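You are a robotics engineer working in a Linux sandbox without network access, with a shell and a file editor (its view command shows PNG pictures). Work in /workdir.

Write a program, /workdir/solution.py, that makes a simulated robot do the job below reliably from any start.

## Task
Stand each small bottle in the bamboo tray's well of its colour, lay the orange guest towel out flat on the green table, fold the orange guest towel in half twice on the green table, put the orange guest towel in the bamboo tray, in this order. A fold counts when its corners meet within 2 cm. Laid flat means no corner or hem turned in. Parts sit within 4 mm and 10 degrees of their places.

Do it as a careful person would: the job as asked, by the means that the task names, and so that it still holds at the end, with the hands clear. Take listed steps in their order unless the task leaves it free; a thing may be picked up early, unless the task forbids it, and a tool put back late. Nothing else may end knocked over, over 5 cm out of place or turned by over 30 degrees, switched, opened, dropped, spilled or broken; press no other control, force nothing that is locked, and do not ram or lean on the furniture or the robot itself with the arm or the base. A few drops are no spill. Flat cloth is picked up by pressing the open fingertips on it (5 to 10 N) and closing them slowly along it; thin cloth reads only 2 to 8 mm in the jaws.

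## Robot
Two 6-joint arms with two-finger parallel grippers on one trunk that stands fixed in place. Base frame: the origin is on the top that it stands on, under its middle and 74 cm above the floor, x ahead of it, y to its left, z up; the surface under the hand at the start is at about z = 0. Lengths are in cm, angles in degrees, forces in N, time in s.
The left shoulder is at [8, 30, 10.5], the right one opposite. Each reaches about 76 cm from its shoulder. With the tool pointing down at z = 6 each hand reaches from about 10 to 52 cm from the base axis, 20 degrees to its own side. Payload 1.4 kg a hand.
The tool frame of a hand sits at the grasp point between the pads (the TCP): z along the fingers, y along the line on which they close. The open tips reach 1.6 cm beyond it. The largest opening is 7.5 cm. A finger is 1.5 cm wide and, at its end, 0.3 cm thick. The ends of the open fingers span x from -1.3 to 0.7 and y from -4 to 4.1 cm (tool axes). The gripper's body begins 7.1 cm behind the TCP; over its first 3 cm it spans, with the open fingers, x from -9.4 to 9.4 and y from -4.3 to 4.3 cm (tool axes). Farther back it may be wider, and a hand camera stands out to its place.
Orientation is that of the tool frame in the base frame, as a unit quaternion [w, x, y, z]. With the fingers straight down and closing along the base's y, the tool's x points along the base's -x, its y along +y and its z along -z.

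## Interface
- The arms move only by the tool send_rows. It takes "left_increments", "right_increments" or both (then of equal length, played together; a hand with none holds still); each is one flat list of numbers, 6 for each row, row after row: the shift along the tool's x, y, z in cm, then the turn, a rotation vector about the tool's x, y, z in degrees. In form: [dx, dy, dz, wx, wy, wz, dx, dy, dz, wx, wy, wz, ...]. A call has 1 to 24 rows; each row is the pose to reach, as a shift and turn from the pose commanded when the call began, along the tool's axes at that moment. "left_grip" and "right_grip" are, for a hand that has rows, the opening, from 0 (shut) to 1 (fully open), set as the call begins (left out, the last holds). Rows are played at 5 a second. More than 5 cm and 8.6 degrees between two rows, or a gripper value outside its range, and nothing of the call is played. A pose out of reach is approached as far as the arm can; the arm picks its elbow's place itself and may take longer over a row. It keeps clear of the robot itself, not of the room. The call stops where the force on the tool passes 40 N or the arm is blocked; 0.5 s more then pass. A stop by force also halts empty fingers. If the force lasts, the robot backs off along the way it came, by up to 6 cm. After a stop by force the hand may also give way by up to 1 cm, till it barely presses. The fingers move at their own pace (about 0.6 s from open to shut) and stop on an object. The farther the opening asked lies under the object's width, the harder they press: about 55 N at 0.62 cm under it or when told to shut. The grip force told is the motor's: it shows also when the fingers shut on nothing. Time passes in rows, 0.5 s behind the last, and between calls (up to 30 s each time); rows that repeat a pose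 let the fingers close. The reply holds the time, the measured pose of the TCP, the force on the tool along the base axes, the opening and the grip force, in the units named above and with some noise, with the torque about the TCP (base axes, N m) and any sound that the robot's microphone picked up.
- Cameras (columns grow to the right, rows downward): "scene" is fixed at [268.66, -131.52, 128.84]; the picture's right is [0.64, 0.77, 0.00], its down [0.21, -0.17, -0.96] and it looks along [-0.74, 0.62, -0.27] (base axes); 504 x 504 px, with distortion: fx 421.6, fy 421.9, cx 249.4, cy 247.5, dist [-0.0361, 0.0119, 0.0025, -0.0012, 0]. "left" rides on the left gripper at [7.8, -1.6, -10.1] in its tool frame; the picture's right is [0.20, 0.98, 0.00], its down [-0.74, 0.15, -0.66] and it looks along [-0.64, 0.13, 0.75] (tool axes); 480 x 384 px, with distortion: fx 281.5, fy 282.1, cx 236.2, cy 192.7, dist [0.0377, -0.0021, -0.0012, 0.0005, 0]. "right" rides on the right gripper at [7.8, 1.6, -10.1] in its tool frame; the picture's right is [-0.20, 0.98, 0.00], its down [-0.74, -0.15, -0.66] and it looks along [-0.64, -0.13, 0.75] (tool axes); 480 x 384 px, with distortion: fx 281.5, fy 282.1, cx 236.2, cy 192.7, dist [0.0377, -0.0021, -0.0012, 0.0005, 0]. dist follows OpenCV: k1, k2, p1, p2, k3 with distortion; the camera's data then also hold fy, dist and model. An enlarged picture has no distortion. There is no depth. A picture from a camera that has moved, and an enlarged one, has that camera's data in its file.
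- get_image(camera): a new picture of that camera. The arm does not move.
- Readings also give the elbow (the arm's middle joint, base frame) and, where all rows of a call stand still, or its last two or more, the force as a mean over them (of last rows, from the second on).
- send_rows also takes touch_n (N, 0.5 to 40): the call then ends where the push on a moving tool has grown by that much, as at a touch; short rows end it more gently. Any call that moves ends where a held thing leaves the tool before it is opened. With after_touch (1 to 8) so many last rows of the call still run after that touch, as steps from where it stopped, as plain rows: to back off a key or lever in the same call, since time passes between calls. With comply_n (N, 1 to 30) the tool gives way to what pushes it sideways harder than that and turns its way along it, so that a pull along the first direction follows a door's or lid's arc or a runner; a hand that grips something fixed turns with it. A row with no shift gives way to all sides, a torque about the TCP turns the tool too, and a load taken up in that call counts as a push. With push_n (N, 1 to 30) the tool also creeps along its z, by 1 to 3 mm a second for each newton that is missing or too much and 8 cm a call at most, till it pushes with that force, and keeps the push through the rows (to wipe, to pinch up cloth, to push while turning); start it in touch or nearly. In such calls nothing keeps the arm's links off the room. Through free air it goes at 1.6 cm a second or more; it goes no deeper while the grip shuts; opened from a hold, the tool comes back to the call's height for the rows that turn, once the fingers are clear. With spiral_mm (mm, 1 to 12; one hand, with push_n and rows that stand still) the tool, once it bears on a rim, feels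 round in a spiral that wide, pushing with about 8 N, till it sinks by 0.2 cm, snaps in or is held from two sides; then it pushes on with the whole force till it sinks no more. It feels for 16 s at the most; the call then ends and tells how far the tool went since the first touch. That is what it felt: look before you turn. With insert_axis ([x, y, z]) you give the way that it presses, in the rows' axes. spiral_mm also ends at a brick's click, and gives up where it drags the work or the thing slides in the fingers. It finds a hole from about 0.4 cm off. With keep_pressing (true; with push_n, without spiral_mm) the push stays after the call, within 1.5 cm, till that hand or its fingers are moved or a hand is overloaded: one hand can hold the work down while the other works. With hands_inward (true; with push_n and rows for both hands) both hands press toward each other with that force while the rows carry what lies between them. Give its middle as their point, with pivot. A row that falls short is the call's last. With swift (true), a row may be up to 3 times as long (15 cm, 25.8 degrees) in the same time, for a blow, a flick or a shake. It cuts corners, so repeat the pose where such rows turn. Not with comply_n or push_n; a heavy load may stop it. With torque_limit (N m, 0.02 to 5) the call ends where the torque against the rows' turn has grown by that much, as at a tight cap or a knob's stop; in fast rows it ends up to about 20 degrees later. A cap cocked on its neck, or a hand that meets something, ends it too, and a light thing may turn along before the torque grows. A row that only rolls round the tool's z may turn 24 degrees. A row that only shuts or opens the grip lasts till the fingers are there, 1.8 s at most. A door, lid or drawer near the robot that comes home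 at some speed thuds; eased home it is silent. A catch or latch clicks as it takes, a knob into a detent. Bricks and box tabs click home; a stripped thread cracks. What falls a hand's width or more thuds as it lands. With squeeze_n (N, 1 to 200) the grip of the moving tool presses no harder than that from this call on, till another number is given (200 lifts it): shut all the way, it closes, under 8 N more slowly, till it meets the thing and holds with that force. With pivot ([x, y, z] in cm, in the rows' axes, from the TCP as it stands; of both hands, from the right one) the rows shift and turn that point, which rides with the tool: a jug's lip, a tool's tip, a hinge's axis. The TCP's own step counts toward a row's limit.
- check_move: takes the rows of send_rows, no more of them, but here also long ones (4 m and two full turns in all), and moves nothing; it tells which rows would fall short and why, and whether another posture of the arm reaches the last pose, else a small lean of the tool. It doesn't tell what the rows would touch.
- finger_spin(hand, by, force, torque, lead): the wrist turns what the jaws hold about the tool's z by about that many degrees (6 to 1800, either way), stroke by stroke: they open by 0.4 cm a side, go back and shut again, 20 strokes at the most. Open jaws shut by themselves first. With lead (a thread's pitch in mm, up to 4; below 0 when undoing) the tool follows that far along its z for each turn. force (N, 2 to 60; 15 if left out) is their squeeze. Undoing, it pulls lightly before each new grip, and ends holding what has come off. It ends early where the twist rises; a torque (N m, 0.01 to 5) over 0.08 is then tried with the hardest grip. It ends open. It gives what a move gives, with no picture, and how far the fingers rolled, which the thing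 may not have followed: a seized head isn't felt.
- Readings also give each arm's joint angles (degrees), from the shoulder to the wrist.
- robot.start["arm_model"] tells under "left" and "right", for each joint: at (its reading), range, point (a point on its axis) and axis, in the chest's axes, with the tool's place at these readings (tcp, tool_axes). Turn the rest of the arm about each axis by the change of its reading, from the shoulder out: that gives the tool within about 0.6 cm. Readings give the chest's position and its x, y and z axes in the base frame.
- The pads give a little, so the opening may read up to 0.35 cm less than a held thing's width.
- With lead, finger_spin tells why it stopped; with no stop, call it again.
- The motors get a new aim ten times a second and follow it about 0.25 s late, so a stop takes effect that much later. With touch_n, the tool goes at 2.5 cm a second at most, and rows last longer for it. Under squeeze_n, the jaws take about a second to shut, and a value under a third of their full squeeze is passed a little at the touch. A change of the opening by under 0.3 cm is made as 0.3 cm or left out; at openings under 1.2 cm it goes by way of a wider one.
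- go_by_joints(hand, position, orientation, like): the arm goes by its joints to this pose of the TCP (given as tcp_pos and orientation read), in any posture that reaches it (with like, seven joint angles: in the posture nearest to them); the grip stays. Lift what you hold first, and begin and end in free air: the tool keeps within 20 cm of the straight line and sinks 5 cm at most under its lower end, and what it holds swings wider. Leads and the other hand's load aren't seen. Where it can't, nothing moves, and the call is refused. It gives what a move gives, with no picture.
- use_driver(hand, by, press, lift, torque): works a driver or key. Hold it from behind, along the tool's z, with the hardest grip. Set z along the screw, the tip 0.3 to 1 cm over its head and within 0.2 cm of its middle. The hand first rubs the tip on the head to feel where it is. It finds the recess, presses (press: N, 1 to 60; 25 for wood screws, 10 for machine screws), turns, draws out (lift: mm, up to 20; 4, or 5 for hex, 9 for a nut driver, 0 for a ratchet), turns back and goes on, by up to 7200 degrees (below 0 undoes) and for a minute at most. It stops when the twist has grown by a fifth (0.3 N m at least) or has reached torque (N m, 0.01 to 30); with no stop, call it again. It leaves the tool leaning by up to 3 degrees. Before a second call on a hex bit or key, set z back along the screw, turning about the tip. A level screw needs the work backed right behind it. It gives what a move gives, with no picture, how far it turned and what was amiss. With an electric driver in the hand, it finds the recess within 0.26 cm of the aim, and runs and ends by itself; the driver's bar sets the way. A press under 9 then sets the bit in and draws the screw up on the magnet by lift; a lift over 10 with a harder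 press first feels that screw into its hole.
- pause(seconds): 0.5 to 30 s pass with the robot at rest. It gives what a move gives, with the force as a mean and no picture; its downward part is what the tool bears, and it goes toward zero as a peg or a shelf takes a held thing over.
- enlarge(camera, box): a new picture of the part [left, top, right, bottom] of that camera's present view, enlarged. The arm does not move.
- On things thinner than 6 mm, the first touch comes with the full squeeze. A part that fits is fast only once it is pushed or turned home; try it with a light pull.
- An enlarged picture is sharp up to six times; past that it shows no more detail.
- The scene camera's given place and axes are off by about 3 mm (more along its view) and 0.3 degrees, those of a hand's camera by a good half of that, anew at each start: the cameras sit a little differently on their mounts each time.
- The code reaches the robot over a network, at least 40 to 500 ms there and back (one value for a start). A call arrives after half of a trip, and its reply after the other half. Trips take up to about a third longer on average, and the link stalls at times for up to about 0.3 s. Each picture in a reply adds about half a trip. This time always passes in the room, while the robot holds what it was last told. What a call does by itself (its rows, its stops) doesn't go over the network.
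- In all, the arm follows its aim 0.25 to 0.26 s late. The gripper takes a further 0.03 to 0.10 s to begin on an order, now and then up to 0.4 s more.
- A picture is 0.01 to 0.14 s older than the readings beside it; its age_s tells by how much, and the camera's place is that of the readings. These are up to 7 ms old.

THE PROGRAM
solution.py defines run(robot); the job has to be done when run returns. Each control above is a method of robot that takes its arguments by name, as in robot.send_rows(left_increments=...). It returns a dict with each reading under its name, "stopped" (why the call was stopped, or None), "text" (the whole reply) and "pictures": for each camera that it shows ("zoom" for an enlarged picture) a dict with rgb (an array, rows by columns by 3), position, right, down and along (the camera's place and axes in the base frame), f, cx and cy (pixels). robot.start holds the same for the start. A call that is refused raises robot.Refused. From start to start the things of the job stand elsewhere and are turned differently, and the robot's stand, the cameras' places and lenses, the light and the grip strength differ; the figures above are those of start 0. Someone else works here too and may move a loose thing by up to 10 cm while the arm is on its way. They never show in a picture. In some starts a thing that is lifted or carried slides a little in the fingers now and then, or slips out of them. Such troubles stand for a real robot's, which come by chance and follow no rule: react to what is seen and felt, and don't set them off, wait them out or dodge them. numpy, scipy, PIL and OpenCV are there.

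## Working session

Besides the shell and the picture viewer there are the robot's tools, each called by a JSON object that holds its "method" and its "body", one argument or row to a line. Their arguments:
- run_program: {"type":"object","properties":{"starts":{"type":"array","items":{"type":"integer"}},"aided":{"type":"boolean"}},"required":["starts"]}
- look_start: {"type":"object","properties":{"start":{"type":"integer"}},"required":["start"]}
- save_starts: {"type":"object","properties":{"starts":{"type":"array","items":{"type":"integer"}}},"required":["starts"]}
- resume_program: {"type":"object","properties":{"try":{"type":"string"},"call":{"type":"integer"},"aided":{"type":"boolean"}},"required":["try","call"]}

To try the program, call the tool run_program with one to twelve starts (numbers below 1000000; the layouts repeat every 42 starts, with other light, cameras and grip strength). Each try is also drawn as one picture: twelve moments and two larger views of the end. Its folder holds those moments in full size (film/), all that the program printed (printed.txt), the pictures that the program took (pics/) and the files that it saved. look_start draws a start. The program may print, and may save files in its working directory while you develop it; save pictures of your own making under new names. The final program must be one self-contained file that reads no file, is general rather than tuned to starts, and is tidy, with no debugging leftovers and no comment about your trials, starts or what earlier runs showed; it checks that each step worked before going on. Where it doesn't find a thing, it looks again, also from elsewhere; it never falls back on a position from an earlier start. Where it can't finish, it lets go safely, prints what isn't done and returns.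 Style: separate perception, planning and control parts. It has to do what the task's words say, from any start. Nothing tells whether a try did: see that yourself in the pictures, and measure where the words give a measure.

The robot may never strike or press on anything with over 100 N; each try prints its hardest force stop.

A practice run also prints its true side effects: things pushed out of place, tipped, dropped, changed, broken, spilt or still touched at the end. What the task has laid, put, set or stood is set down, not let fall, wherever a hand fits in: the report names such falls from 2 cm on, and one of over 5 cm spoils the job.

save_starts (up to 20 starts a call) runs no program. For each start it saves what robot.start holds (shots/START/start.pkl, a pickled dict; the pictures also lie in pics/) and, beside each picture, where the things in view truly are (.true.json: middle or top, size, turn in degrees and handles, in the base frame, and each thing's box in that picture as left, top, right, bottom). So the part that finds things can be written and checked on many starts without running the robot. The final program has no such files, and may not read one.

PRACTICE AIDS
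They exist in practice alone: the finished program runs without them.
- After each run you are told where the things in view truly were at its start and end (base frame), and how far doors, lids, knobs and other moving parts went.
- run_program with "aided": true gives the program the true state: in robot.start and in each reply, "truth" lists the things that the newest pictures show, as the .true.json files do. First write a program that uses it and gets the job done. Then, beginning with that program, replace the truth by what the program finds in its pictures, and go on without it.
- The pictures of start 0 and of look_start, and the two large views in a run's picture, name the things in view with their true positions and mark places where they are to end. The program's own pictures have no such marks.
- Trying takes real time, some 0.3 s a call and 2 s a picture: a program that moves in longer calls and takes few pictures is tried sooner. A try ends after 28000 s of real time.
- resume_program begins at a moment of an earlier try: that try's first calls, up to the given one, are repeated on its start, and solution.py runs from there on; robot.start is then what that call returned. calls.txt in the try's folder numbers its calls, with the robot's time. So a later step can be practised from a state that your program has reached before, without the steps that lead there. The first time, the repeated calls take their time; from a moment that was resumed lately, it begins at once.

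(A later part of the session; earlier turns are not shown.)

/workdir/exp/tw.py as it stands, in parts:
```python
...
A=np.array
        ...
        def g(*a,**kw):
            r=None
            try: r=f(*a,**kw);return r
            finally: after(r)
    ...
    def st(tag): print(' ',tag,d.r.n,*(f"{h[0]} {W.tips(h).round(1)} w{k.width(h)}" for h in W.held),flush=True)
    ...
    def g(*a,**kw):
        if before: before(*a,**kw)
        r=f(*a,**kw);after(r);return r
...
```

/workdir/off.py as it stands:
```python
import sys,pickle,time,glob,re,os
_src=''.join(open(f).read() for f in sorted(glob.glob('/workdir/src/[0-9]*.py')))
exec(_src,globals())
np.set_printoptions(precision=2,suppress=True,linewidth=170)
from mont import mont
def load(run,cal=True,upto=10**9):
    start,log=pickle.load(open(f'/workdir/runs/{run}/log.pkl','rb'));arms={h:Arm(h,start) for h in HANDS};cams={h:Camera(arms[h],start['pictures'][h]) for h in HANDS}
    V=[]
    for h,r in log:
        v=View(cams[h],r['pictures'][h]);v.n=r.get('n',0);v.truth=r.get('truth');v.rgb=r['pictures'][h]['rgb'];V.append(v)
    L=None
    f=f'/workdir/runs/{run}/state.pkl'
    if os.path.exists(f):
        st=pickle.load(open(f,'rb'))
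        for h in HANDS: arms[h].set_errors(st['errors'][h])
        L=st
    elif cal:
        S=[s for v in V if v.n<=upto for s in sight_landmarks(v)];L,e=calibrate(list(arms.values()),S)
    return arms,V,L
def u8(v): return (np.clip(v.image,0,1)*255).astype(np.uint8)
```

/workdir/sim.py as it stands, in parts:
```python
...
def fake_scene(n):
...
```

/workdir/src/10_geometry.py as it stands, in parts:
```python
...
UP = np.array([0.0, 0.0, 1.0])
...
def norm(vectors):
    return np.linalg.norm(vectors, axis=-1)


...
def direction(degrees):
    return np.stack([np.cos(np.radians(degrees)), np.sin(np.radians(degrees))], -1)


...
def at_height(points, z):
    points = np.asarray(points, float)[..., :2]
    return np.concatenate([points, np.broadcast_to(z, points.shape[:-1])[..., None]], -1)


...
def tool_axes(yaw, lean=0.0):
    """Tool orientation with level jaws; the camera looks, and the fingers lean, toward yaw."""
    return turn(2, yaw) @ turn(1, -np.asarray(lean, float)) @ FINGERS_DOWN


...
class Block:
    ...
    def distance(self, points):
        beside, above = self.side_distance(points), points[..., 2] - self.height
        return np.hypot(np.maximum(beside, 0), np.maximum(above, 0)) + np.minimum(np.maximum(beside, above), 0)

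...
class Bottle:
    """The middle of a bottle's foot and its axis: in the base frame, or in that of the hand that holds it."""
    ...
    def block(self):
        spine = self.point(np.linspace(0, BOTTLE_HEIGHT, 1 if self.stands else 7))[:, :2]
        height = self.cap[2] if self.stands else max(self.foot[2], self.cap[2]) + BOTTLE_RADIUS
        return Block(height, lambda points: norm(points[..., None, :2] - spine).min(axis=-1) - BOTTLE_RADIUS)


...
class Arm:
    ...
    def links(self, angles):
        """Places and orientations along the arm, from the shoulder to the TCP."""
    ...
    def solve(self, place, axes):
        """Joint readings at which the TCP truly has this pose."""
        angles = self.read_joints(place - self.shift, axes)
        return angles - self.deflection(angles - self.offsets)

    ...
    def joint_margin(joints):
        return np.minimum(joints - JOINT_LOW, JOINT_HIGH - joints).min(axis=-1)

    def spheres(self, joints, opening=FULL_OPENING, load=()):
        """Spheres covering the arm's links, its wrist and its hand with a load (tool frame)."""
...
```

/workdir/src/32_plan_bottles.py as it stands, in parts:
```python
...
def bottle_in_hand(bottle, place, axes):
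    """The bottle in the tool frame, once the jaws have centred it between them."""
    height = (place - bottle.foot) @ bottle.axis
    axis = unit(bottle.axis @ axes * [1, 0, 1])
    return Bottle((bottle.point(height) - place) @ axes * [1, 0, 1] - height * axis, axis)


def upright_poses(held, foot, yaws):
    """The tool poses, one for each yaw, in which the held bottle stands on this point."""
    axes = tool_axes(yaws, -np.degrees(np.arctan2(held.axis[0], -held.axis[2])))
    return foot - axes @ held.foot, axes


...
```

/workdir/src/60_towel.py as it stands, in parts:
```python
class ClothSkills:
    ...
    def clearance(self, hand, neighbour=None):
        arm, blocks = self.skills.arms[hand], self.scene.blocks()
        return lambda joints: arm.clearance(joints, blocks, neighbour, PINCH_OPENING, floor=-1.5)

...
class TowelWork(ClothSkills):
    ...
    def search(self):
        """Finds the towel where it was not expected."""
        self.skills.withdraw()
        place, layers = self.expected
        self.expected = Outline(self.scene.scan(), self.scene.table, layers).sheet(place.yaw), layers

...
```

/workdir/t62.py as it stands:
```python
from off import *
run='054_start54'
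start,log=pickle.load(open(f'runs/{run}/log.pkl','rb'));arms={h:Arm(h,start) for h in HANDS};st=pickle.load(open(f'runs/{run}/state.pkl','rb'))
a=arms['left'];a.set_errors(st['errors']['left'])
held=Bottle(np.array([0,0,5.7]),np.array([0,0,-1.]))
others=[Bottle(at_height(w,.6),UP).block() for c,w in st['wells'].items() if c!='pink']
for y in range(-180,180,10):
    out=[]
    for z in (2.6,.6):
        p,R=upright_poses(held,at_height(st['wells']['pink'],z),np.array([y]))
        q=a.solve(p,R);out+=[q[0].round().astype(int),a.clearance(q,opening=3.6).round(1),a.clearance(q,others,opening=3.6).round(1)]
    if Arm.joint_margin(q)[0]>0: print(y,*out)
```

```bash
cd /workdir; export OMP_NUM_THREADS=1; cat > t63.py <<'E'
from sim import *
for n in range(42):
    k,sc=fake_scene(n);a=k.arms['left'];wells=sorted(sc.tray.wells.values(),key=lambda w:-abs(w[1]));out=[]
    dm=min(norm((w-a.base)[:2]) for w in wells)
    if dm>14: continue
    for lean in (0,-4,-7,-10):
        held=bottle_in_hand(Bottle(np.zeros(3),UP),5.7*UP,tool_axes(0,lean));g=[]
        for i,w in enumerate(wells):
            others=[Bottle(at_height(v,.6),UP).block() for v in wells[:i]];Y=np.arange(-180,180,5);G=[]
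            for z in (3.2,.6):
                q=a.solve(*upright_poses(held,at_height(w,z),Y));G.append(np.where(a.joint_margin(q)>1,a.clearance(q,others,opening=3.6),-9))
            g.append(np.min(G,0).max())
        out.append(A(g).round(1))
    print(n,round(dm,1),*out)
E
python3 t63.py
```

```text
0 11.9 [2.8 2.6 2.6 2.6 2.6] [2.8 2.6 2.6 2.6 2.6] [2.8 2.5 2.5 2.5 2.5] [2.8 2.5 2.5 2.5 2.5]
4 12.4 [2.8 2.5 2.4 1.9 2. ] [2.8 2.6 2.3 2.  2.1] [2.8 2.6 2.3 1.9 2.1] [2.8 2.4 2.2 1.9 2. ]
5 12.4 [2.8 2.3 1.9 2.3 2.6] [2.8 2.2 1.9 2.2 2.6] [2.8 2.2 1.9 2.3 2.5] [2.8 2.1 1.9 2.3 2.5]
8 13.5 [2.8 2.4 2.7 2.7 2.7] [2.8 2.4 2.6 2.6 2.6] [2.8 2.5 2.6 2.6 2.6] [2.8 2.4 2.5 2.5 2.5]
9 10.9 [2.8 2.3 1.6 1.2 1.2] [2.8 2.1 1.6 1.3 1.4] [2.8 2.  1.5 1.2 1.5] [2.8 2.  1.5 1.3 1.6]
12 9.4 [2.8 2.1 1.2 0.6 0.2] [2.8 2.  1.3 0.6 0.1] [2.8 2.  1.3 0.7 0.3] [2.8 1.8 1.2 0.8 0.4]
15 12.9 [2.8 2.2 2.5 2.4 1.9] [2.8 2.1 2.4 2.3 1.9] [2.8 2.2 2.5 2.2 1.9] [2.8 2.2 2.5 2.2 1.9]
16 12.8 [2.8 1.4 1.6 2.  1.4] [2.9 1.6 1.7 1.9 1.4] [2.9 1.5 1.7 1.9 1.3] [2.9 1.4 1.8 1.8 1.3]
19 10.3 [2.4 0.9 0.8 1.8 2.5] [2.5 1.  1.  2.  2.5] [2.6 1.  1.  2.1 2.6] [2.7 1.  1.  2.2 2.5]
24 12.6 [2.8 2.  2.2 2.6 2.6] [2.8 2.1 2.1 2.6 2.6] [2.8 2.1 2.1 2.5 2.5] [2.8 2.  2.2 2.5 2.5]
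32 13.5 [2.8 2.6 2.6 2.6 2.6] [2.8 2.6 2.6 2.6 2.6] [2.8 2.5 2.5 2.5 2.5] [2.8 2.5 2.5 2.5 2.5]
33 12.5 [2.8 2.1 2.6 2.6 2.6] [2.8 2.1 2.6 2.6 2.6] [2.8 2.1 2.5 2.5 2.5] [2.8 2.1 2.5 2.5 2.5]
34 12.2 [2.8 2.4 2.5 2.1 1.7] [2.8 2.3 2.5 2.1 1.8] [2.8 2.4 2.3 2.1 1.8] [2.8 2.4 2.2 2.  1.7]
```

```bash
cd /workdir; cat >> t62.py <<'E'
print()
for y in range(-100,70,10):
    p,R=upright_poses(held,at_height(st['wells']['pink'],.6),np.array(y));q=a.solve(p,R);links,motors,hand=a.spheres(q,3.6)
    def w(A_,B):
        G=norm(A_[:,None,:3]-B[:,:3])-A_[:,None,3]-B[:,3];i=np.unravel_index(G.argmin(),G.shape);return '%.1f %s'%(G.min(),[int(j) for j in i])
    print(y,q.round().astype(int),'hand',w(hand,links),'cam',w(hand[13:],links),'motors',w(motors,links[:9]),'centre %.1f'%(((a.links(q)[2][0]-a.base)[:2]*direction(q[0])).sum()-4),'blk',np.min([b.distance(hand)-hand[:,3] for b in others],0).round(1)[:10])
E
python3 t62.py | tail -18
```

```text
-100 [-34 -40 145  75   1 -65] hand -1.6 [2, 3] cam 5.1 [0, 3] motors 8.5 [0, 3] centre 6.4 blk [2.5 2.6 2.8 6.2 9.7 2.8 2.9 3.1 6.4 9.9]
-90 [-32 -38 144  74   1 -57] hand -1.3 [2, 3] cam 4.2 [0, 3] motors 8.8 [0, 3] centre 7.0 blk [2.8 2.9 3.1 6.4 9.8 2.6 2.6 2.8 6.3 9.8]
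-80 [-30 -36 143  72   1 -49] hand -1.0 [2, 3] cam 3.2 [0, 3] motors 9.1 [0, 3] centre 7.7 blk [3.1 3.2 3.3 6.5 9.9 2.2 2.3 2.5 6.  9.6]
-70 [-27 -35 143  71   1 -42] hand -0.5 [2, 3] cam 2.2 [0, 3] motors 9.5 [0, 3] centre 8.2 blk [3.3 3.4 3.5 6.5 9.8 1.9 1.9 2.1 5.8 9.3]
-60 [-24 -33 142  71   1 -35] hand -0.0 [2, 3] cam 0.9 [0, 4] motors 9.7 [0, 3] centre 8.7 blk [3.5 3.6 3.7 6.5 9.7 1.6 1.6 1.7 5.4 9. ]
-50 [-21 -32 142  70   1 -28] hand -0.5 [13, 4] cam -0.5 [0, 4] motors 10.0 [0, 3] centre 9.1 blk [3.7 3.8 3.8 6.4 9.5 1.3 1.2 1.3 5.  8.6]
-40 [-18 -31 141  70   1 -21] hand -1.7 [13, 4] cam -1.7 [0, 4] motors 10.2 [0, 3] centre 9.4 blk [3.8 3.9 3.8 6.2 9.2 0.9 0.8 0.9 4.6 8.2]
-30 [-15 -31 141  69   1 -14] hand -2.8 [13, 4] cam -2.8 [0, 4] motors 10.3 [0, 3] centre 9.7 blk [3.9 3.9 3.9 6.  8.8 0.7 0.4 0.5 4.1 7.7]
-20 [-12 -30 141  69   1  -7] hand -3.3 [13, 4] cam -3.3 [0, 4] motors 10.4 [0, 3] centre 9.8 blk [4.  4.  3.8 5.7 8.4 0.4 0.  0.  3.6 7.1]
-10 [ -9 -30 141  69   1   0] hand -2.8 [13, 4] cam -2.8 [0, 4] motors 10.4 [0, 3] centre 9.9 blk [ 4.   3.9  3.7  5.4  7.9  0.2 -0.3 -0.3  3.1  6.5]
0 [ -6 -30 141  69   1   7] hand -1.8 [13, 4] cam -1.8 [0, 4] motors 10.4 [0, 3] centre 9.9 blk [ 4.   3.9  3.6  5.   7.4  0.2 -0.5 -0.6  2.5  5.9]
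10 [ -2 -30 141  69   1  14] hand -0.6 [13, 4] cam -0.6 [0, 4] motors 10.3 [0, 3] centre 9.7 blk [ 3.9  3.8  3.4  4.6  6.8  0.2 -0.6 -0.7  2.   5.3]
20 [  1 -31 141  69   1  20] hand 0.8 [13, 4] cam 0.8 [0, 4] motors 10.2 [0, 3] centre 9.5 blk [ 3.8  3.6  3.1  4.1  6.2  0.4 -0.5 -0.7  1.6  4.6]
30 [  4 -32 142  70   1  27] hand 0.7 [7, 3] cam 1.9 [0, 3] motors 10.0 [0, 3] centre 9.2 blk [ 3.7  3.4  2.9  3.6  5.6  0.6 -0.3 -0.7  1.2  4.1]
40 [  7 -33 142  70   1  34] hand 0.2 [7, 3] cam 2.9 [0, 3] motors 9.8 [0, 3] centre 8.9 blk [ 3.5  3.2  2.5  3.   5.   0.9 -0.  -0.7  1.   3.1]
50 [ 10 -34 143  71   1  42] hand -0.3 [7, 3] cam 3.9 [0, 3] motors 9.6 [0, 3] centre 8.4 blk [ 3.3  2.9  2.2  2.5  4.4  1.2  0.3 -0.6  0.9  2.3]
60 [ 12 -36 143  72   1  49] hand -0.8 [7, 3] cam 4.9 [0, 3] motors 9.3 [0, 3] centre 7.9 blk [ 3.1  2.6  1.8  2.   3.7  1.5  0.7 -0.3  0.9  1.8]
```

```bash
cd /workdir; for r in runs/053_start* runs/054_start*; do echo "== $r"; grep -E "S[123]>" $r/printed.txt | sed -E 's/ t[0-9]+//; s/STOPPED.*//' | cut -c1-150; done
```

```text
== runs/053_start0
  fold pull 9 [-0.1 -0.2][-0.1  0.3]w 0.26 0.26 [-9.  -0.4][-7.9 -0.9] n435 S1>2 0.52 sz [21.  28.5] rag 0.9 at [38. -6.] 0 err [ 2. -2.] 3 off (-0.0 
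[0. 0.]w 0.67  n457 S2>2 0.52 sz [21.3 28.7] rag 0.7 at [30. -3.] 26 err [-0.  0.] 1 off (-0.2 -1.3) (0.7 -1.5) d 1.6
  fold pull 0 [ 0.  -0.1][0. 0.]w 0.43 0.46 [-0.4  0.3][-0.1 -0.2] n492 S2>3 0.28 sz [22.1 14.5] rag 0.7 at [ 34. -10.] 25 err [ 0. -0.] -1 off (-0.2 
[-0.1  0.2]w 0.84  n527 S3>4 0.26 sz [22.  14.7] rag 0.6 at [36. 32.] 13 err [-0.  1.] -10 off (-0.4 -1.0) (0.3 -1.2) (-0.6 0.2) d 1.7
== runs/053_start11
  fold pull 8 [-0.1 -0.2][-0.2  0.9]w 0.25 0.28 [-8.1  1.7][-7.9  1. ] n437 S1>0 0.52 sz [20.7 28.1] rag 1.3 at [40.  6.] -6 err [1. 0.] 1 off (-1.4 -
== runs/053_start16
  fold pull 13 [-0.1 -0.1][-0.3  0.3]w 0.28 0.25 [-13.4  -0.6][-12.1  -0.9] n856 S1>0 0.52 sz [21.2 28.1] rag 2.0 at [38.  6.] 6 err [ 2. -3.] 4 off (
== runs/053_start20
== runs/053_start22
  fold pull 14 [ 0.3 -0.3][ 0.2 -0.1]w 0.31 0.26 [-15.3  -0.7][-15.1  -1.3] n666 S1>2 0.52 sz [22.1 28.4] rag 1.1 at [ 34. -11.] -1 err [-1. -2.] -1 o
[0. 0.]w 0.55  n688 S2>2 0.53 sz [21.8 27.6] rag 1.4 at [ 30. -11.] 21 err [-0.  0.] -1 off (0.5 -1.5) (1.9 -1.6) d 2.4
  fold pull 0 [0.2 0.1][0. 0.]w 0.48 0.81 [0.5 0.6][ 0.5 -0.1] n731 S2>3 0.28 sz [21.2 14.1] rag 1.2 at [ 33. -18.] 21 err [ 0. -1.] -0 off (0.3 -3.5)
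[0. 0.]w 1.14  n766 S3>4 0.27 sz [22.4 13.7] rag 1.2 at [40. 23.] -22 err [1. 1.] -5 off (0.8 -2.5) (0.4 -0.8) (-0.9 -1.5) d 2.6
== runs/053_start28
  fold pull 6 [ 0.1 -0.1][0.6 0.1]w 0.23 0.26 [-6.2  0.5][-4.4 -0.3] n696 S1>2 0.52 sz [21.2 28.1] rag 0.4 at [38. -5.] 3 err [ 1. -2.] 7 off (-0.3 -1
[0.5 0.1]w 0.49  n718 S2>2 0.51 sz [21.  27.6] rag 0.7 at [33. -5.] 24 err [-1.  1.] 0 off (-0.5 -1.3) (0.3 -1.5) d 1.5
  fold pull 0 [0.  0.5][0. 0.]w 0.43 0.35 [ 0.3 -0.1][ 0.3 -0.5] n758 S2>3 0.28 sz [21.5 14.5] rag 0.5 at [ 37. -12.] 19 err [ 1. -1.] -6 off (-0.3 -1
[0.1 0.3]w 0.81  n796 S3>4 0.26 sz [29.2 18.5] rag 2.8 at [36. 24.] 6 err [-1. -1.] 4 off (-0.4 -1.0) (-0.3 -1.5) (-0.4 0.5) d 2.0
== runs/053_start29
== runs/053_start32
== runs/053_start37
 n564 S1>0 1.0 sz [42.2 26.8] rag 0.9 at [35.  9.] 4 err [-1.  0.] -0 off (42.8 0.0) (-43.4 -0.6) d 27.6
  fold pull 8 [-0.1  0.2][-0.3  0.4]w 0.27 0.24 [-8.8  1.4][-6.3  1.2] n671 S1>0 0.52 sz [20.8 27.4] rag 2.2 at [40.  3.] -3 err [ 1. -1.] 3 off (0.1 
== runs/053_start39
  fold pull 15 [-0.5  0.3][-0.5 -0.2]w 0.28 0.26 [-17.5   1.5][-17.6   0.4] n542 S1>2 0.52 sz [21.5 27.8] rag 0.4 at [32. 15.] 1 err [-2.  1.] -1 off 
[0. 0.]w 0.7  n574 S2>2 0.51 sz [21.1 27.3] rag 0.7 at [28. 13.] 27 err [-1. -0.] -0 off (1.4 -0.6) (-0.2 -1.3) d 1.5
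 n594 S2>2 0.51 sz [21.1 26.9] rag 0.9 at [28. 13.] 26 err [-0.  7.] -1 off (0.1 27.6) (1.4 -0.6) (-0.1 26.2) d 28.1
 n613 S2>2 0.51 sz [21.  27.5] rag 1.1 at [28. 13.] 26 err [0. 7.] -0 off (0.1 27.6) (1.4 -0.6) (-0.1 26.2) d 28.1
  c3+1 c1+1 [-0.7  0.8][0.5 0.4]w 0.52 0.28 span 24.5 n651 S2>0 0.79 sz [34.1 27.2] rag 1.5 at [36. 15.] 2 err [-2.  2.] 2 off (-0.3 27.6) (-27.7 -2.5
  fold pull 15 [-0.4  0.1][-0.3 -0.1]w 0.31 0.24 [-16.7   2. ][-15.9   1.1] n854 S1>2 0.52 sz [21.  27.3] rag 0.9 at [33. 13.] 1 err [-1.  1.] 0 off (
== runs/053_start4
  fold pull 9 [-0.2 -0.2][0.1 0.2]w 0.27 0.24 [-9.2  0.1][-8.  -0.3] n895 S1>2 0.53 sz [21.4 29.1] rag 0.9 at [37. -6.] -2 err [ 1. -1.] 1 off (0.5 -1
[0. 0.]w 0.75  n917 S2>2 0.52 sz [20.6 28.5] rag 0.8 at [30. -5.] 26 err [ 0. -0.] 1 off (0.4 -1.4) (0.7 -1.6) d 1.7
  fold pull 0 [-0.6 -0.3][0. 0.]w 0.44 0.44 [-0.6  0.1][-0.5  0. ] n953 S2>3 0.28 sz [22.  14.1] rag 0.3 at [ 33. -11.] 25 err [-0.  0.] -1 off (0.3 -
[-0.1  0.2]w 0.82  n988 S3>4 0.26 sz [21.8 14.2] rag 0.4 at [36. 28.] -27 err [0. 1.] -7 off (0.1 -1.1) (0.4 -1.4) (0.1 0.4) d 1.8
== runs/053_start7
  fold pull 12 [ 0.3 -0.3][0.4 0.1]w 0.23 0.23 [-12.6  -1.1][-12.8  -1.9] n445 S1>2 0.52 sz [21.3 28.1] rag 1.2 at [ 34. -12.] -6 err [-1. -3.] -2 off
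[0. 0.]w 0.7  n467 S2>2 0.52 sz [21.3 27.8] rag 0.9 at [ 29. -13.] 21 err [-1.  1.] 1 off (-0.2 -1.1) (0.9 -1.3) d 1.6
  fold pull 0 [0.  0.2][0. 0.]w 0.43 0.43 [0.2 0.4][ 0.7 -0.6] n499 S2>3 0.28 sz [22.  14.8] rag 0.4 at [ 33. -20.] 23 err [ 1. -1.] 2 off (-0.3 -1.2)
[0.1 0.3]w 0.86  n543 S3>0 0.26 sz [29.4 19.3] rag 4.4 at [39. 22.] -10 err [-1. -1.] 2 off (-0.7 -0.9) (-0.2 -1.4) (-0.1 0.2) d 1.6
== runs/054_start47
  fold 7 w 0.26 0.26  n653 S1>2 0.53 sz [21.1 28.3] rag 0.8 at [38. -3.] 2 off (-0.6 -1.9) (0.5 -1.9) d 2.0
w 0.79  n678 S2>2 0.52 sz [21.5 28.5] rag 0.7 at [30. -1.] 27 off (-0.4 -1.9) (0.2 -1.7) d 2.0
  fold 0 w 0.4 0.49  n725 S2>3 0.28 sz [22.  14.8] rag 0.8 at [34. -7.] 27 off (-0.5 -1.8) (-0.0 -1.8) (-0.9 0.1) d 2.1
w 0.86  n762 S3>4 0.27 sz [22.4 14.8] rag 1.0 at [35. 35.] -0 off (-0.3 -1.3) (0.0 -1.3) (-0.7 0.5) d 1.9
== runs/054_start48
  fold 5 w 0.25 0.25  n610 S1>2 0.52 sz [21.3 28.2] rag 0.8 at [40.  1.] 3 off (-0.1 -1.5) (0.5 -2.2) d 2.3
w 0.7  n635 S2>2 0.52 sz [21.3 28.4] rag 0.5 at [33.  1.] 31 off (-0.2 -1.4) (0.5 -2.2) d 2.3
 n675 S2>2 0.52 sz [21.5 27.9] rag 0.5 at [33.  0.] 32 off (-0.6 27.7) (-0.2 -1.4) (-0.1 25.4) d 29.1
  fold 0 w 0.42 0.42  n714 S2>3 0.28 sz [22.  14.7] rag 0.5 at [37. -6.] 31 off (-0.1 -1.3) (0.2 -1.9) (-0.1 0.6) d 2.5
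w 0.84  n751 S3>4 0.26 sz [22.1 14.7] rag 1.2 at [40. 32.] -9 off (0.0 -0.9) (0.3 -1.4) (0.4 1.7) d 3.1
== runs/054_start51
  fold 6 w 0.29 0.23  n523 S1>2 0.53 sz [21.6 28.6] rag 0.7 at [40. -0.] 4 off (-0.7 -1.5) (-0.2 -2.9) d 2.9
w 0.78  n548 S2>2 0.53 sz [21.3 28.4] rag 0.9 at [34. -0.] 29 off (-0.7 -1.4) (-0.1 -2.8) d 2.8
  fold 0 w 0.52 0.41  n585 S2>3 0.28 sz [22.  14.6] rag 0.5 at [38. -6.] 25 off (-0.7 -1.5) (-0.2 -2.4) (-0.6 -1.4) d 2.4
w 0.93  n621 S3>4 0.27 sz [22.7 15.4] rag 1.0 at [35. 36.] 3 off (-0.6 -1.0) (0.0 -1.8) (-0.2 0.3) d 2.1
== runs/054_start52
  fold 12 w 0.22 0.26  n495 S1>2 0.52 sz [21.3 28.3] rag 0.7 at [ 34. -10.] -1 off (-0.9 -1.4) (-0.3 -1.5) d 1.7
w 0.44  n520 S2>2 0.52 sz [21.6 27.9] rag 0.8 at [ 29. -10.] 20 off (-0.9 -1.4) (0.8 1.2) d 1.6
  fold 0 w 0.44 0.78  n557 S2>3 0.28 sz [22.1 14.6] rag 1.7 at [ 33. -16.] 16 off (-0.9 -1.4) (-1.3 -3.2) (-0.1 -1.3) d 3.4
w 0.85  n595 S3>4 0.25 sz [22.  14.6] rag 1.7 at [39. 25.] -4 off (-0.9 -0.9) (-1.4 -2.3) (-0.1 -0.5) d 2.7
== runs/054_start54
  fold 11 w 0.27 0.24  n1724 S1>2 0.53 sz [21.4 28.7] rag 0.5 at [38.  4.] 7 off (-0.8 -1.4) (-0.4 -2.3) d 2.3
w 0.65  n1749 S2>2 0.52 sz [21.3 28.3] rag 0.6 at [30.  4.] 34 off (-0.8 -1.4) (-1.0 -2.2) d 2.4
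w 0.41 0.38  n1789 S2>3 0.28 sz [22.7 14.5] rag 1.1 at [35. -1.] 29 off (-0.5 -0.9) (-0.3 -1.3) (0.4 1.6) d 3.0
w 0.92  n1826 S3>4 0.26 sz [21.9 14.6] rag 1.8 at [34. 36.] 3 off (-0.4 -0.5) (0.0 0.3) (0.8 2.9) d 3.5
== runs/054_start55
  fold 12 w 0.24 0.24  n502 S1>2 0.52 sz [21.4 28.4] rag 0.4 at [36. -8.] 3 off (-0.2 -1.5) (0.2 -2.0) d 2.0
w 0.7  n527 S2>2 0.52 sz [21.5 28.2] rag 0.7 at [32. -8.] 24 off (-0.2 -1.4) (0.2 -2.0) d 2.0
  fold 0 w 0.48 0.41  n565 S2>3 0.28 sz [22.  14.7] rag 0.6 at [ 35. -15.] 23 off (-0.1 -1.2) (0.1 -1.9) (-0.2 1.0) d 2.9
w 0.94  n604 S3>4 0.27 sz [22.6 15.1] rag 0.6 at [42. 24.] -19 off (0.1 -0.5) (0.2 -1.0) (-0.0 2.3) d 3.3
== runs/054_start57
  fold 8 w 0.24 0.24  n451 S1>2 0.53 sz [21.  28.7] rag 0.6 at [37. -5.] -2 off (-0.2 -1.3) (0.1 -1.7) d 1.7
w 0.49  n479 S2>2 0.51 sz [20.7 28.3] rag 0.9 at [30. -4.] 26 off (-0.4 -1.3) (0.1 -1.6) d 1.6
  fold 0 w 0.38 0.45  n517 S2>3 0.28 sz [22.3 14.7] rag 1.4 at [ 33. -10.] 27 off (-0.4 -1.4) (0.2 0.4) (-0.9 -1.0) d 1.8
w 0.88  n557 S3>4 0.26 sz [24.1 14.7] rag 1.6 at [38. 34.] -21 off (-0.5 -1.1) (-0.7 -0.8) (-0.1 0.7) d 1.9
== runs/054_start60
  fold 6 w 0.25 0.23  n572 S1>2 0.53 sz [21.3 28.4] rag 0.6 at [38. -4.] 2 off (-0.5 -0.8) (-0.4 -1.3) d 1.3
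w 0.43  n600 S2>2 0.52 sz [21.2 28.1] rag 0.7 at [32. -3.] 24 off (-0.6 -0.7) (1.0 0.9) d 1.3
  fold 0 w 0.47 0.5  n641 S2>3 0.28 sz [22. 15.] rag 1.4 at [35. -9.] 24 off (-0.5 -0.7) (-1.0 -2.3) (0.0 -0.4) d 2.5
w 0.83  n679 S3>4 0.26 sz [23.  14.8] rag 1.8 at [39. 34.] 11 off (-0.7 -0.6) (-1.3 -1.8) (-0.1 0.0) d 2.2
== runs/054_start61
  fold 4 w 0.26 0.26  n624 S1>2 0.53 sz [20.9 28.6] rag 0.5 at [41. -1.] 3 off (-0.8 -1.5) (-0.1 -1.8) d 1.8
w 0.46  n649 S2>2 0.52 sz [20.9 28.2] rag 0.7 at [34.  1.] 30 off (-0.8 -1.5) (-0.1 1.7) d 1.7
  fold 0 w 0.43 0.43  n688 S2>3 0.28 sz [22.4 14.4] rag 1.0 at [38. -5.] 26 off (-0.8 -1.5) (-0.1 -1.8) (0.3 0.3) d 2.2
w 0.86  n725 S3>4 0.27 sz [22.7 14.8] rag 1.0 at [33. 32.] 2 off (-1.0 -1.4) (-0.2 -1.6) (0.1 0.3) d 2.0
== runs/054_start63
  fold 6 w 0.24 0.27  n455 S1>2 0.52 sz [21.1 28.6] rag 0.5 at [38. -4.] 3 off (-0.4 -1.5) (0.0 -1.7) d 1.7
w 0.45  n480 S2>2 0.52 sz [21.4 28.3] rag 0.6 at [31. -3.] 23 off (-0.5 -1.5) (0.1 -1.7) d 1.7
  fold 0 w 0.42 0.36  n517 S2>3 0.28 sz [22.8 15.1] rag 1.3 at [35. -9.] 21 off (-0.4 -1.4) (0.4 -1.4) (0.9 0.7) d 2.5
w 0.87  n556 S3>4 0.27 sz [22.9 14.9] rag 1.5 at [47. 31.] 1 off (-0.8 -1.3) (0.3 -1.3) (0.7 0.7) d 2.5
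== runs/054_start70
  fold 6 w 0.24 0.24  n784 S1>2 0.51 sz [21.3 28.6] rag 0.5 at [36. -7.] -1 off (-0.6 -1.1) (0.2 -1.7) d 1.7
w 0.62  n809 S2>2 0.52 sz [21.5 28. ] rag 0.8 at [30. -7.] 25 off (-0.8 -1.2) (0.2 -1.6) d 1.7
  fold 0 w 0.45 0.34  n846 S2>3 0.28 sz [22.1 15. ] rag 1.1 at [ 34. -14.] 20 off (-0.7 -1.2) (-0.8 -1.7) (-0.5 0.4) d 2.1
w 0.87  n885 S3>4 0.26 sz [22.9 15.3] rag 1.4 at [38. 25.] 1 off (-0.6 -1.2) (-0.7 -1.5) (-0.9 0.1) d 1.7
== runs/054_start74
  fold 17 w 0.25 0.23  n787 S1>2 0.52 sz [21.5 28. ] rag 0.6 at [ 29. -23.] 8 off (-0.7 -0.3) (-0.7 -1.4) d 1.6
w 0.44  n812 S2>2 0.51 sz [21.8 26.9] rag 0.7 at [ 28. -22.] 11 off (-0.9 -0.2) (-1.4 -0.8) d 1.6
 n855 S2>2 0.51 sz [21.2 27.3] rag 0.8 at [ 28. -22.] 12 off (0.6 -27.0) (-0.2 -26.8) (-0.9 0.2) d 27.2
  fold 0 w 0.38 0.42  n904 S2>3 0.28 sz [22.7 15. ] rag 1.5 at [ 30. -29.] 9 off (2.2 2.5) (1.4 3.1) (1.4 3.2) d 3.5
```

```bash
cd /workdir; cat > t64.py <<'E'
"""corner offsets with true identities at each review"""
import sys,pickle,re,glob,numpy as np
np.set_printoptions(precision=1,suppress=True,linewidth=190,floatmode='fixed',sign=' ')
A=np.array
def go(run):
    st,log=pickle.load(open(f'{run}/log.pkl','rb'));txt=open(f'{run}/printed.txt').read()
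    T={}
    for h,v in log:
        o=[o for o in v['truth'] or [] if 'towel' in o['name']]
        if o: T[v['n']]=(A(o[0]['own_corners']),o[0]['top_z'])
    at=lambda n:T[max(k for k in T if k<=n)]
    ids=None;print('==',run[5:])
    for m in re.finditer(r'n(\d+) (?:t\d+ )?S(\d)>(\d)(.*)',txt):
        n,a,b=map(int,m.groups()[:3]);C,top=at(n)
        if b==1:
            o=np.argsort(C[:,0]);near,far=o[:2],o[2:];near=near[np.argsort(C[near,1])];far=far[np.argsort(C[far,1])];ids=[far[0],near[0],near[1],far[1]];continue
        if a==0 or ids is None: continue
        y=re.search(r'at \[.*?\] (-?\d+)',m.group(4));yaw=np.radians(float(y.group(1)));P=C[ids];L=(P[:,:2]-P[0,:2])@A([[np.cos(yaw),-np.sin(yaw)],[np.sin(yaw),np.cos(yaw)]])
        if abs(L[3,1])>10: print(f'  n{n} {a}>{b} R',L[1],'L',L[2]-L[3],'B',L[3],'z',P[:,2],top)
        else: print(f'  n{n} {a}>{b} TR',L[1],'TL',L[2],'BL',L[3],'z',P[:,2],top,'delta %.1f'%(L[3,1]-L[2,1]-L[1,1]),'d %.1f'%np.linalg.norm(L[:,None]-L,axis=-1).max())
for run in sys.argv[1:]: go(run.rstrip('/'))
E
python3 t64.py runs/053_start{0,4,7,22,28} runs/054_start*
```

```text
== 053_start0
  n435 1>2 R [ 0.0 -1.3] L [ 0.9 -1.7] B [-0.4 27.2] z [ 0.3  1.1  1.7  1.4] 2.2
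  n457 2>2 R [-0.2 -1.3] L [ 0.7 -1.5] B [-1.0 27.4] z [ 0.3  1.0  1.4  1.3] 2.2
  n492 2>3 TR [-0.2 -1.2] TL [ 0.4 -1.4] BL [ 0.4  0.5] z [ 0.3  0.8  1.7  2.0] 3.2 delta 3.1 d 1.8
  n527 3>4 TR [-0.3 -1.0] TL [ 0.3 -1.2] BL [-0.6  0.2] z [ 0.9  1.3  2.1  2.7] 4.2 delta 2.5 d 1.7
== 053_start4
  n895 1>2 R [ 0.5 -1.5] L [ 0.8 -1.7] B [-0.3 27.4] z [ 0.3  1.0  1.4  0.9] 2.2
  n917 2>2 R [ 0.4 -1.4] L [ 0.7 -1.6] B [-0.8 27.4] z [ 0.3  1.0  1.4  0.8] 4.1
  n953 2>3 TR [ 0.3 -1.5] TL [ 0.5 -1.7] BL [-0.0  0.2] z [ 0.3  0.7  1.3  2.1] 3.2 delta 3.4 d 2.0
  n988 3>4 TR [ 0.1 -1.1] TL [ 0.4 -1.4] BL [ 0.1  0.4] z [ 0.9  1.4  2.0  2.7] 4.3 delta 2.9 d 1.8
== 053_start7
  n445 1>2 R [-0.1 -1.2] L [ 1.3 -1.6] B [-1.8 27.1] z [ 0.3  0.7  1.6  1.1] 2.4
  n467 2>2 R [-0.2 -1.1] L [ 0.9 -1.3] B [-1.1 27.4] z [ 0.3  0.8  1.4  1.0] 2.2
  n499 2>3 TR [-0.3 -1.2] TL [ 0.3 -1.9] BL [-0.3 -0.2] z [ 0.3  0.7  1.3  2.1] 3.9 delta 2.8 d 1.9
  n543 3>0 TR [-0.6 -0.9] TL [-0.2 -1.4] BL [-0.1  0.2] z [ 0.9  1.4  2.0  2.8] 4.3 delta 2.6 d 1.6
== 053_start22
  n666 1>2 R [ 0.5 -1.5] L [ 1.6 -1.5] B [-1.7 27.3] z [ 0.3  1.1  1.8  0.8] 2.0
  n688 2>2 R [ 0.5 -1.5] L [ 1.9 -1.6] B [-1.7 27.6] z [ 0.3  1.1  1.6  0.7] 2.3
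  n731 2>3 TR [ 0.5 -1.3] TL [ 0.3 -3.5] BL [-1.4 -2.5] z [ 0.3  0.6  0.3  2.8] 4.0 delta 2.3 d 3.5
  n766 3>4 TR [ 0.4 -0.8] TL [ 0.8 -2.5] BL [-0.9 -1.5] z [ 0.9  1.4  1.0  3.4] 4.5 delta 1.7 d 2.6
== 053_start28
  n696 1>2 R [-0.3 -1.4] L [ 0.1 -1.5] B [-0.5 27.4] z [ 0.3  1.0  0.9  0.3] 2.3
  n718 2>2 R [-0.5 -1.3] L [ 0.3 -1.5] B [-1.5 27.5] z [ 0.3  1.0  0.9  0.3] 2.1
  n758 2>3 TR [-0.3 -1.3] TL [-0.4 -1.9] BL [-0.6  0.5] z [ 0.3  0.7  1.1  2.4] 4.1 delta 3.6 d 2.4
  n796 3>4 TR [-0.4 -1.0] TL [-0.4 -1.5] BL [-0.4  0.5] z [ 0.9  1.3  1.8  3.0] 4.6 delta 3.0 d 2.0
== 054_start47
  n653 1>2 R [-0.6 -1.9] L [ 0.5 -1.9] B [-1.0 27.1] z [ 0.3  1.2  1.7  0.8] 2.4
  n678 2>2 R [-0.4 -1.9] L [ 0.3 -1.7] B [-1.3 27.2] z [ 0.3  1.0  1.7  0.8] 2.4
  n725 2>3 TR [-0.5 -1.8] TL [-0.0 -1.8] BL [-0.9  0.1] z [ 0.3  0.7  1.3  2.3] 3.6 delta 3.7 d 2.1
  n762 3>4 TR [-0.3 -1.3] TL [ 0.0 -1.3] BL [-0.7  0.5] z [ 0.9  1.4  1.9  2.9] 4.4 delta 3.1 d 1.9
== 054_start48
  n610 1>2 R [-0.1 -1.5] L [ 0.5 -2.2] B [-0.6 27.4] z [ 0.3  0.5  1.6  0.3] 2.5
  n635 2>2 R [-0.2 -1.4] L [ 0.5 -2.2] B [-1.2 27.5] z [ 0.3  0.6  1.6  0.3] 2.0
  n675 2>2 R [-0.2 -1.4] L [ 0.5 -2.3] B [-0.7 27.7] z [ 0.3  0.6  1.6  0.3] 2.2
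  n714 2>3 TR [-0.1 -1.3] TL [ 0.2 -1.9] BL [-0.1  0.6] z [ 0.3  0.5  0.9  2.1] 3.1 delta 3.8 d 2.5
  n751 3>4 TR [ 0.0 -0.9] TL [ 0.3 -1.4] BL [ 0.4  1.7] z [ 0.9  1.3  1.9  2.8] 4.1 delta 4.0 d 3.1
== 054_start51
  n523 1>2 R [-0.7 -1.5] L [-0.2 -2.9] B [-0.9 27.3] z [ 0.3  0.9  2.4  0.3] 2.4
  n548 2>2 R [-0.7 -1.4] L [-0.1 -2.8] B [-0.9 27.6] z [ 0.3  0.9  2.4  0.3] 2.4
  n585 2>3 TR [-0.7 -1.5] TL [-0.2 -2.4] BL [-0.6 -1.4] z [ 0.3  0.5  0.5  2.7] 3.9 delta 2.5 d 2.4
  n621 3>4 TR [-0.7 -1.0] TL [ 0.0 -1.8] BL [-0.2  0.3] z [ 0.9  1.4  1.5  3.4] 4.1 delta 3.1 d 2.1
== 054_start52
  n495 1>2 R [-0.9 -1.4] L [-0.3 -1.5] B [-0.7 27.3] z [ 0.5  1.1  1.3  1.2] 1.9
  n520 2>2 R [-0.9 -1.4] L [-0.8 -1.2] B [-0.9 27.3] z [ 0.5  1.1  1.1  1.2] 2.4
  n557 2>3 TR [-0.9 -1.4] TL [-1.3 -3.2] BL [-0.1 -1.3] z [ 0.3  0.6  0.6  2.4] 3.5 delta 3.2 d 3.4
  n595 3>4 TR [-0.9 -0.9] TL [-1.4 -2.3] BL [-0.1 -0.5] z [ 1.0  1.3  1.6  3.2] 4.4 delta 2.7 d 2.7
== 054_start54
  n1724 1>2 R [-0.8 -1.4] L [-0.4 -2.3] B [-0.6 27.5] z [ 0.3  1.2  2.3  0.3] 2.4
  n1749 2>2 R [-0.8 -1.4] L [-1.0 -2.2] B [-0.3 27.6] z [ 0.3  1.1  2.3  0.3] 2.3
  n1789 2>3 TR [-0.5 -0.9] TL [-0.3 -1.3] BL [ 0.4  1.6] z [ 0.3  0.8  1.3  2.5] 2.9 delta 3.8 d 3.0
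  n1826 3>4 TR [-0.4 -0.5] TL [ 0.0  0.3] BL [ 0.8  2.9] z [ 0.9  1.5  1.8  2.7] 4.0 delta 3.0 d 3.5
== 054_start55
  n502 1>2 R [-0.2 -1.5] L [ 0.2 -2.0] B [-0.6 27.4] z [ 0.3  0.9  1.7  0.3] 2.4
  n527 2>2 R [-0.2 -1.4] L [ 0.2 -2.0] B [-0.7 27.5] z [ 0.3  0.9  1.8  0.4] 2.0
  n565 2>3 TR [-0.1 -1.2] TL [ 0.1 -1.9] BL [-0.2  1.0] z [ 0.3  0.7  1.2  2.6] 3.1 delta 4.0 d 2.9
  n604 3>4 TR [ 0.1 -0.5] TL [ 0.2 -1.0] BL [-0.1  2.3] z [ 0.9  1.4  1.9  2.8] 3.7 delta 3.8 d 3.3
== 054_start57
  n451 1>2 R [-0.2 -1.3] L [ 0.1 -1.7] B [-0.6 27.3] z [ 0.3  0.6  1.3  1.2] 2.2
  n479 2>2 R [-0.4 -1.3] L [ 0.1 -1.6] B [-1.1 27.4] z [ 0.3  0.6  1.3  1.1] 2.4
  n517 2>3 TR [-0.4 -1.4] TL [-0.9 -1.0] BL [ 0.2  0.4] z [ 0.3  0.6  2.5  2.3] 3.7 delta 2.7 d 1.8
  n557 3>4 TR [-0.6 -1.1] TL [-0.8 -0.8] BL [-0.1  0.7] z [ 0.9  1.3  2.6  2.8] 4.5 delta 2.6 d 1.9
== 054_start60
  n572 1>2 R [-0.5 -0.8] L [-0.3 -1.3] B [-0.3 27.2] z [ 0.3  1.0  1.6  1.5] 2.0
  n600 2>2 R [-0.5 -0.7] L [-0.9 -0.9] B [-0.9 27.3] z [ 0.3  1.0  1.0  1.5] 2.3
  n641 2>3 TR [-0.5 -0.7] TL [-1.0 -2.3] BL [ 0.0 -0.4] z [ 0.3  0.7  1.0  1.7] 3.9 delta 2.6 d 2.5
  n679 3>4 TR [-0.7 -0.6] TL [-1.3 -1.8] BL [-0.1  0.0] z [ 0.9  1.3  1.8  2.4] 4.7 delta 2.4 d 2.2
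== 054_start61
  n624 1>2 R [-0.8 -1.5] L [-0.1 -1.8] B [-0.6 27.4] z [ 0.3  1.4  1.6  1.1] 2.2
  n649 2>2 R [-0.8 -1.5] L [ 0.1 -1.7] B [-0.5 27.5] z [ 0.3  1.4  1.1  1.1] 2.3
  n688 2>3 TR [-0.7 -1.5] TL [-0.1 -1.8] BL [ 0.3  0.3] z [ 0.3  0.8  1.3  1.9] 3.2 delta 3.7 d 2.2
  n725 3>4 TR [-0.9 -1.4] TL [-0.2 -1.6] BL [ 0.1  0.3] z [ 0.9  1.4  1.9  2.5] 3.9 delta 3.3 d 2.0
== 054_start63
  n455 1>2 R [-0.4 -1.5] L [ 0.0 -1.7] B [-0.1 27.4] z [ 0.3  0.7  1.5  1.2] 2.3
  n480 2>2 R [-0.4 -1.6] L [ 0.2 -1.7] B [-0.8 27.3] z [ 0.3  0.8  1.4  1.2] 1.7
  n517 2>3 TR [-0.4 -1.4] TL [ 0.4 -1.4] BL [ 0.9  0.7] z [ 0.3  0.6  1.2  1.8] 3.6 delta 3.6 d 2.5
  n556 3>4 TR [-0.8 -1.3] TL [ 0.3 -1.3] BL [ 0.7  0.7] z [ 0.9  1.2  1.7  2.5] 3.9 delta 3.3 d 2.5
== 054_start70
  n784 1>2 R [-0.6 -1.1] L [ 0.2 -1.7] B [-0.6 27.4] z [ 0.3  1.3  1.7  1.3] 2.3
  n809 2>2 R [-0.8 -1.2] L [ 0.2 -1.6] B [-0.9 27.4] z [ 0.3  1.3  1.4  1.2] 1.9
  n846 2>3 TR [-0.7 -1.2] TL [-0.8 -1.7] BL [-0.5  0.4] z [ 0.3  0.7  1.4  2.0] 4.0 delta 3.4 d 2.1
  n885 3>4 TR [-0.6 -1.2] TL [-0.7 -1.5] BL [-0.9  0.1] z [ 0.9  1.4  2.1  2.7] 4.8 delta 2.8 d 1.7
== 054_start74
  n787 1>2 R [-0.7 -0.3] L [-0.7 -1.4] B [-0.4 27.6] z [ 0.6  1.4  1.0  0.5] 1.8
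  n812 2>2 R [-0.9 -0.2] L [-1.4 -0.8] B [-0.7 27.7] z [ 0.5  1.4  1.1  0.5] 2.1
  n855 2>2 R [-0.8  0.2] L [-0.9  0.2] B [-0.8 27.0] z [ 0.6  1.2  1.4  0.6] 2.1
  n904 2>3 TR [-0.8  0.6] TL [-2.2 -2.5] BL [-0.8  0.7] z [ 0.4  0.9  0.3  2.5] 3.8 delta 2.6 d 3.5
```

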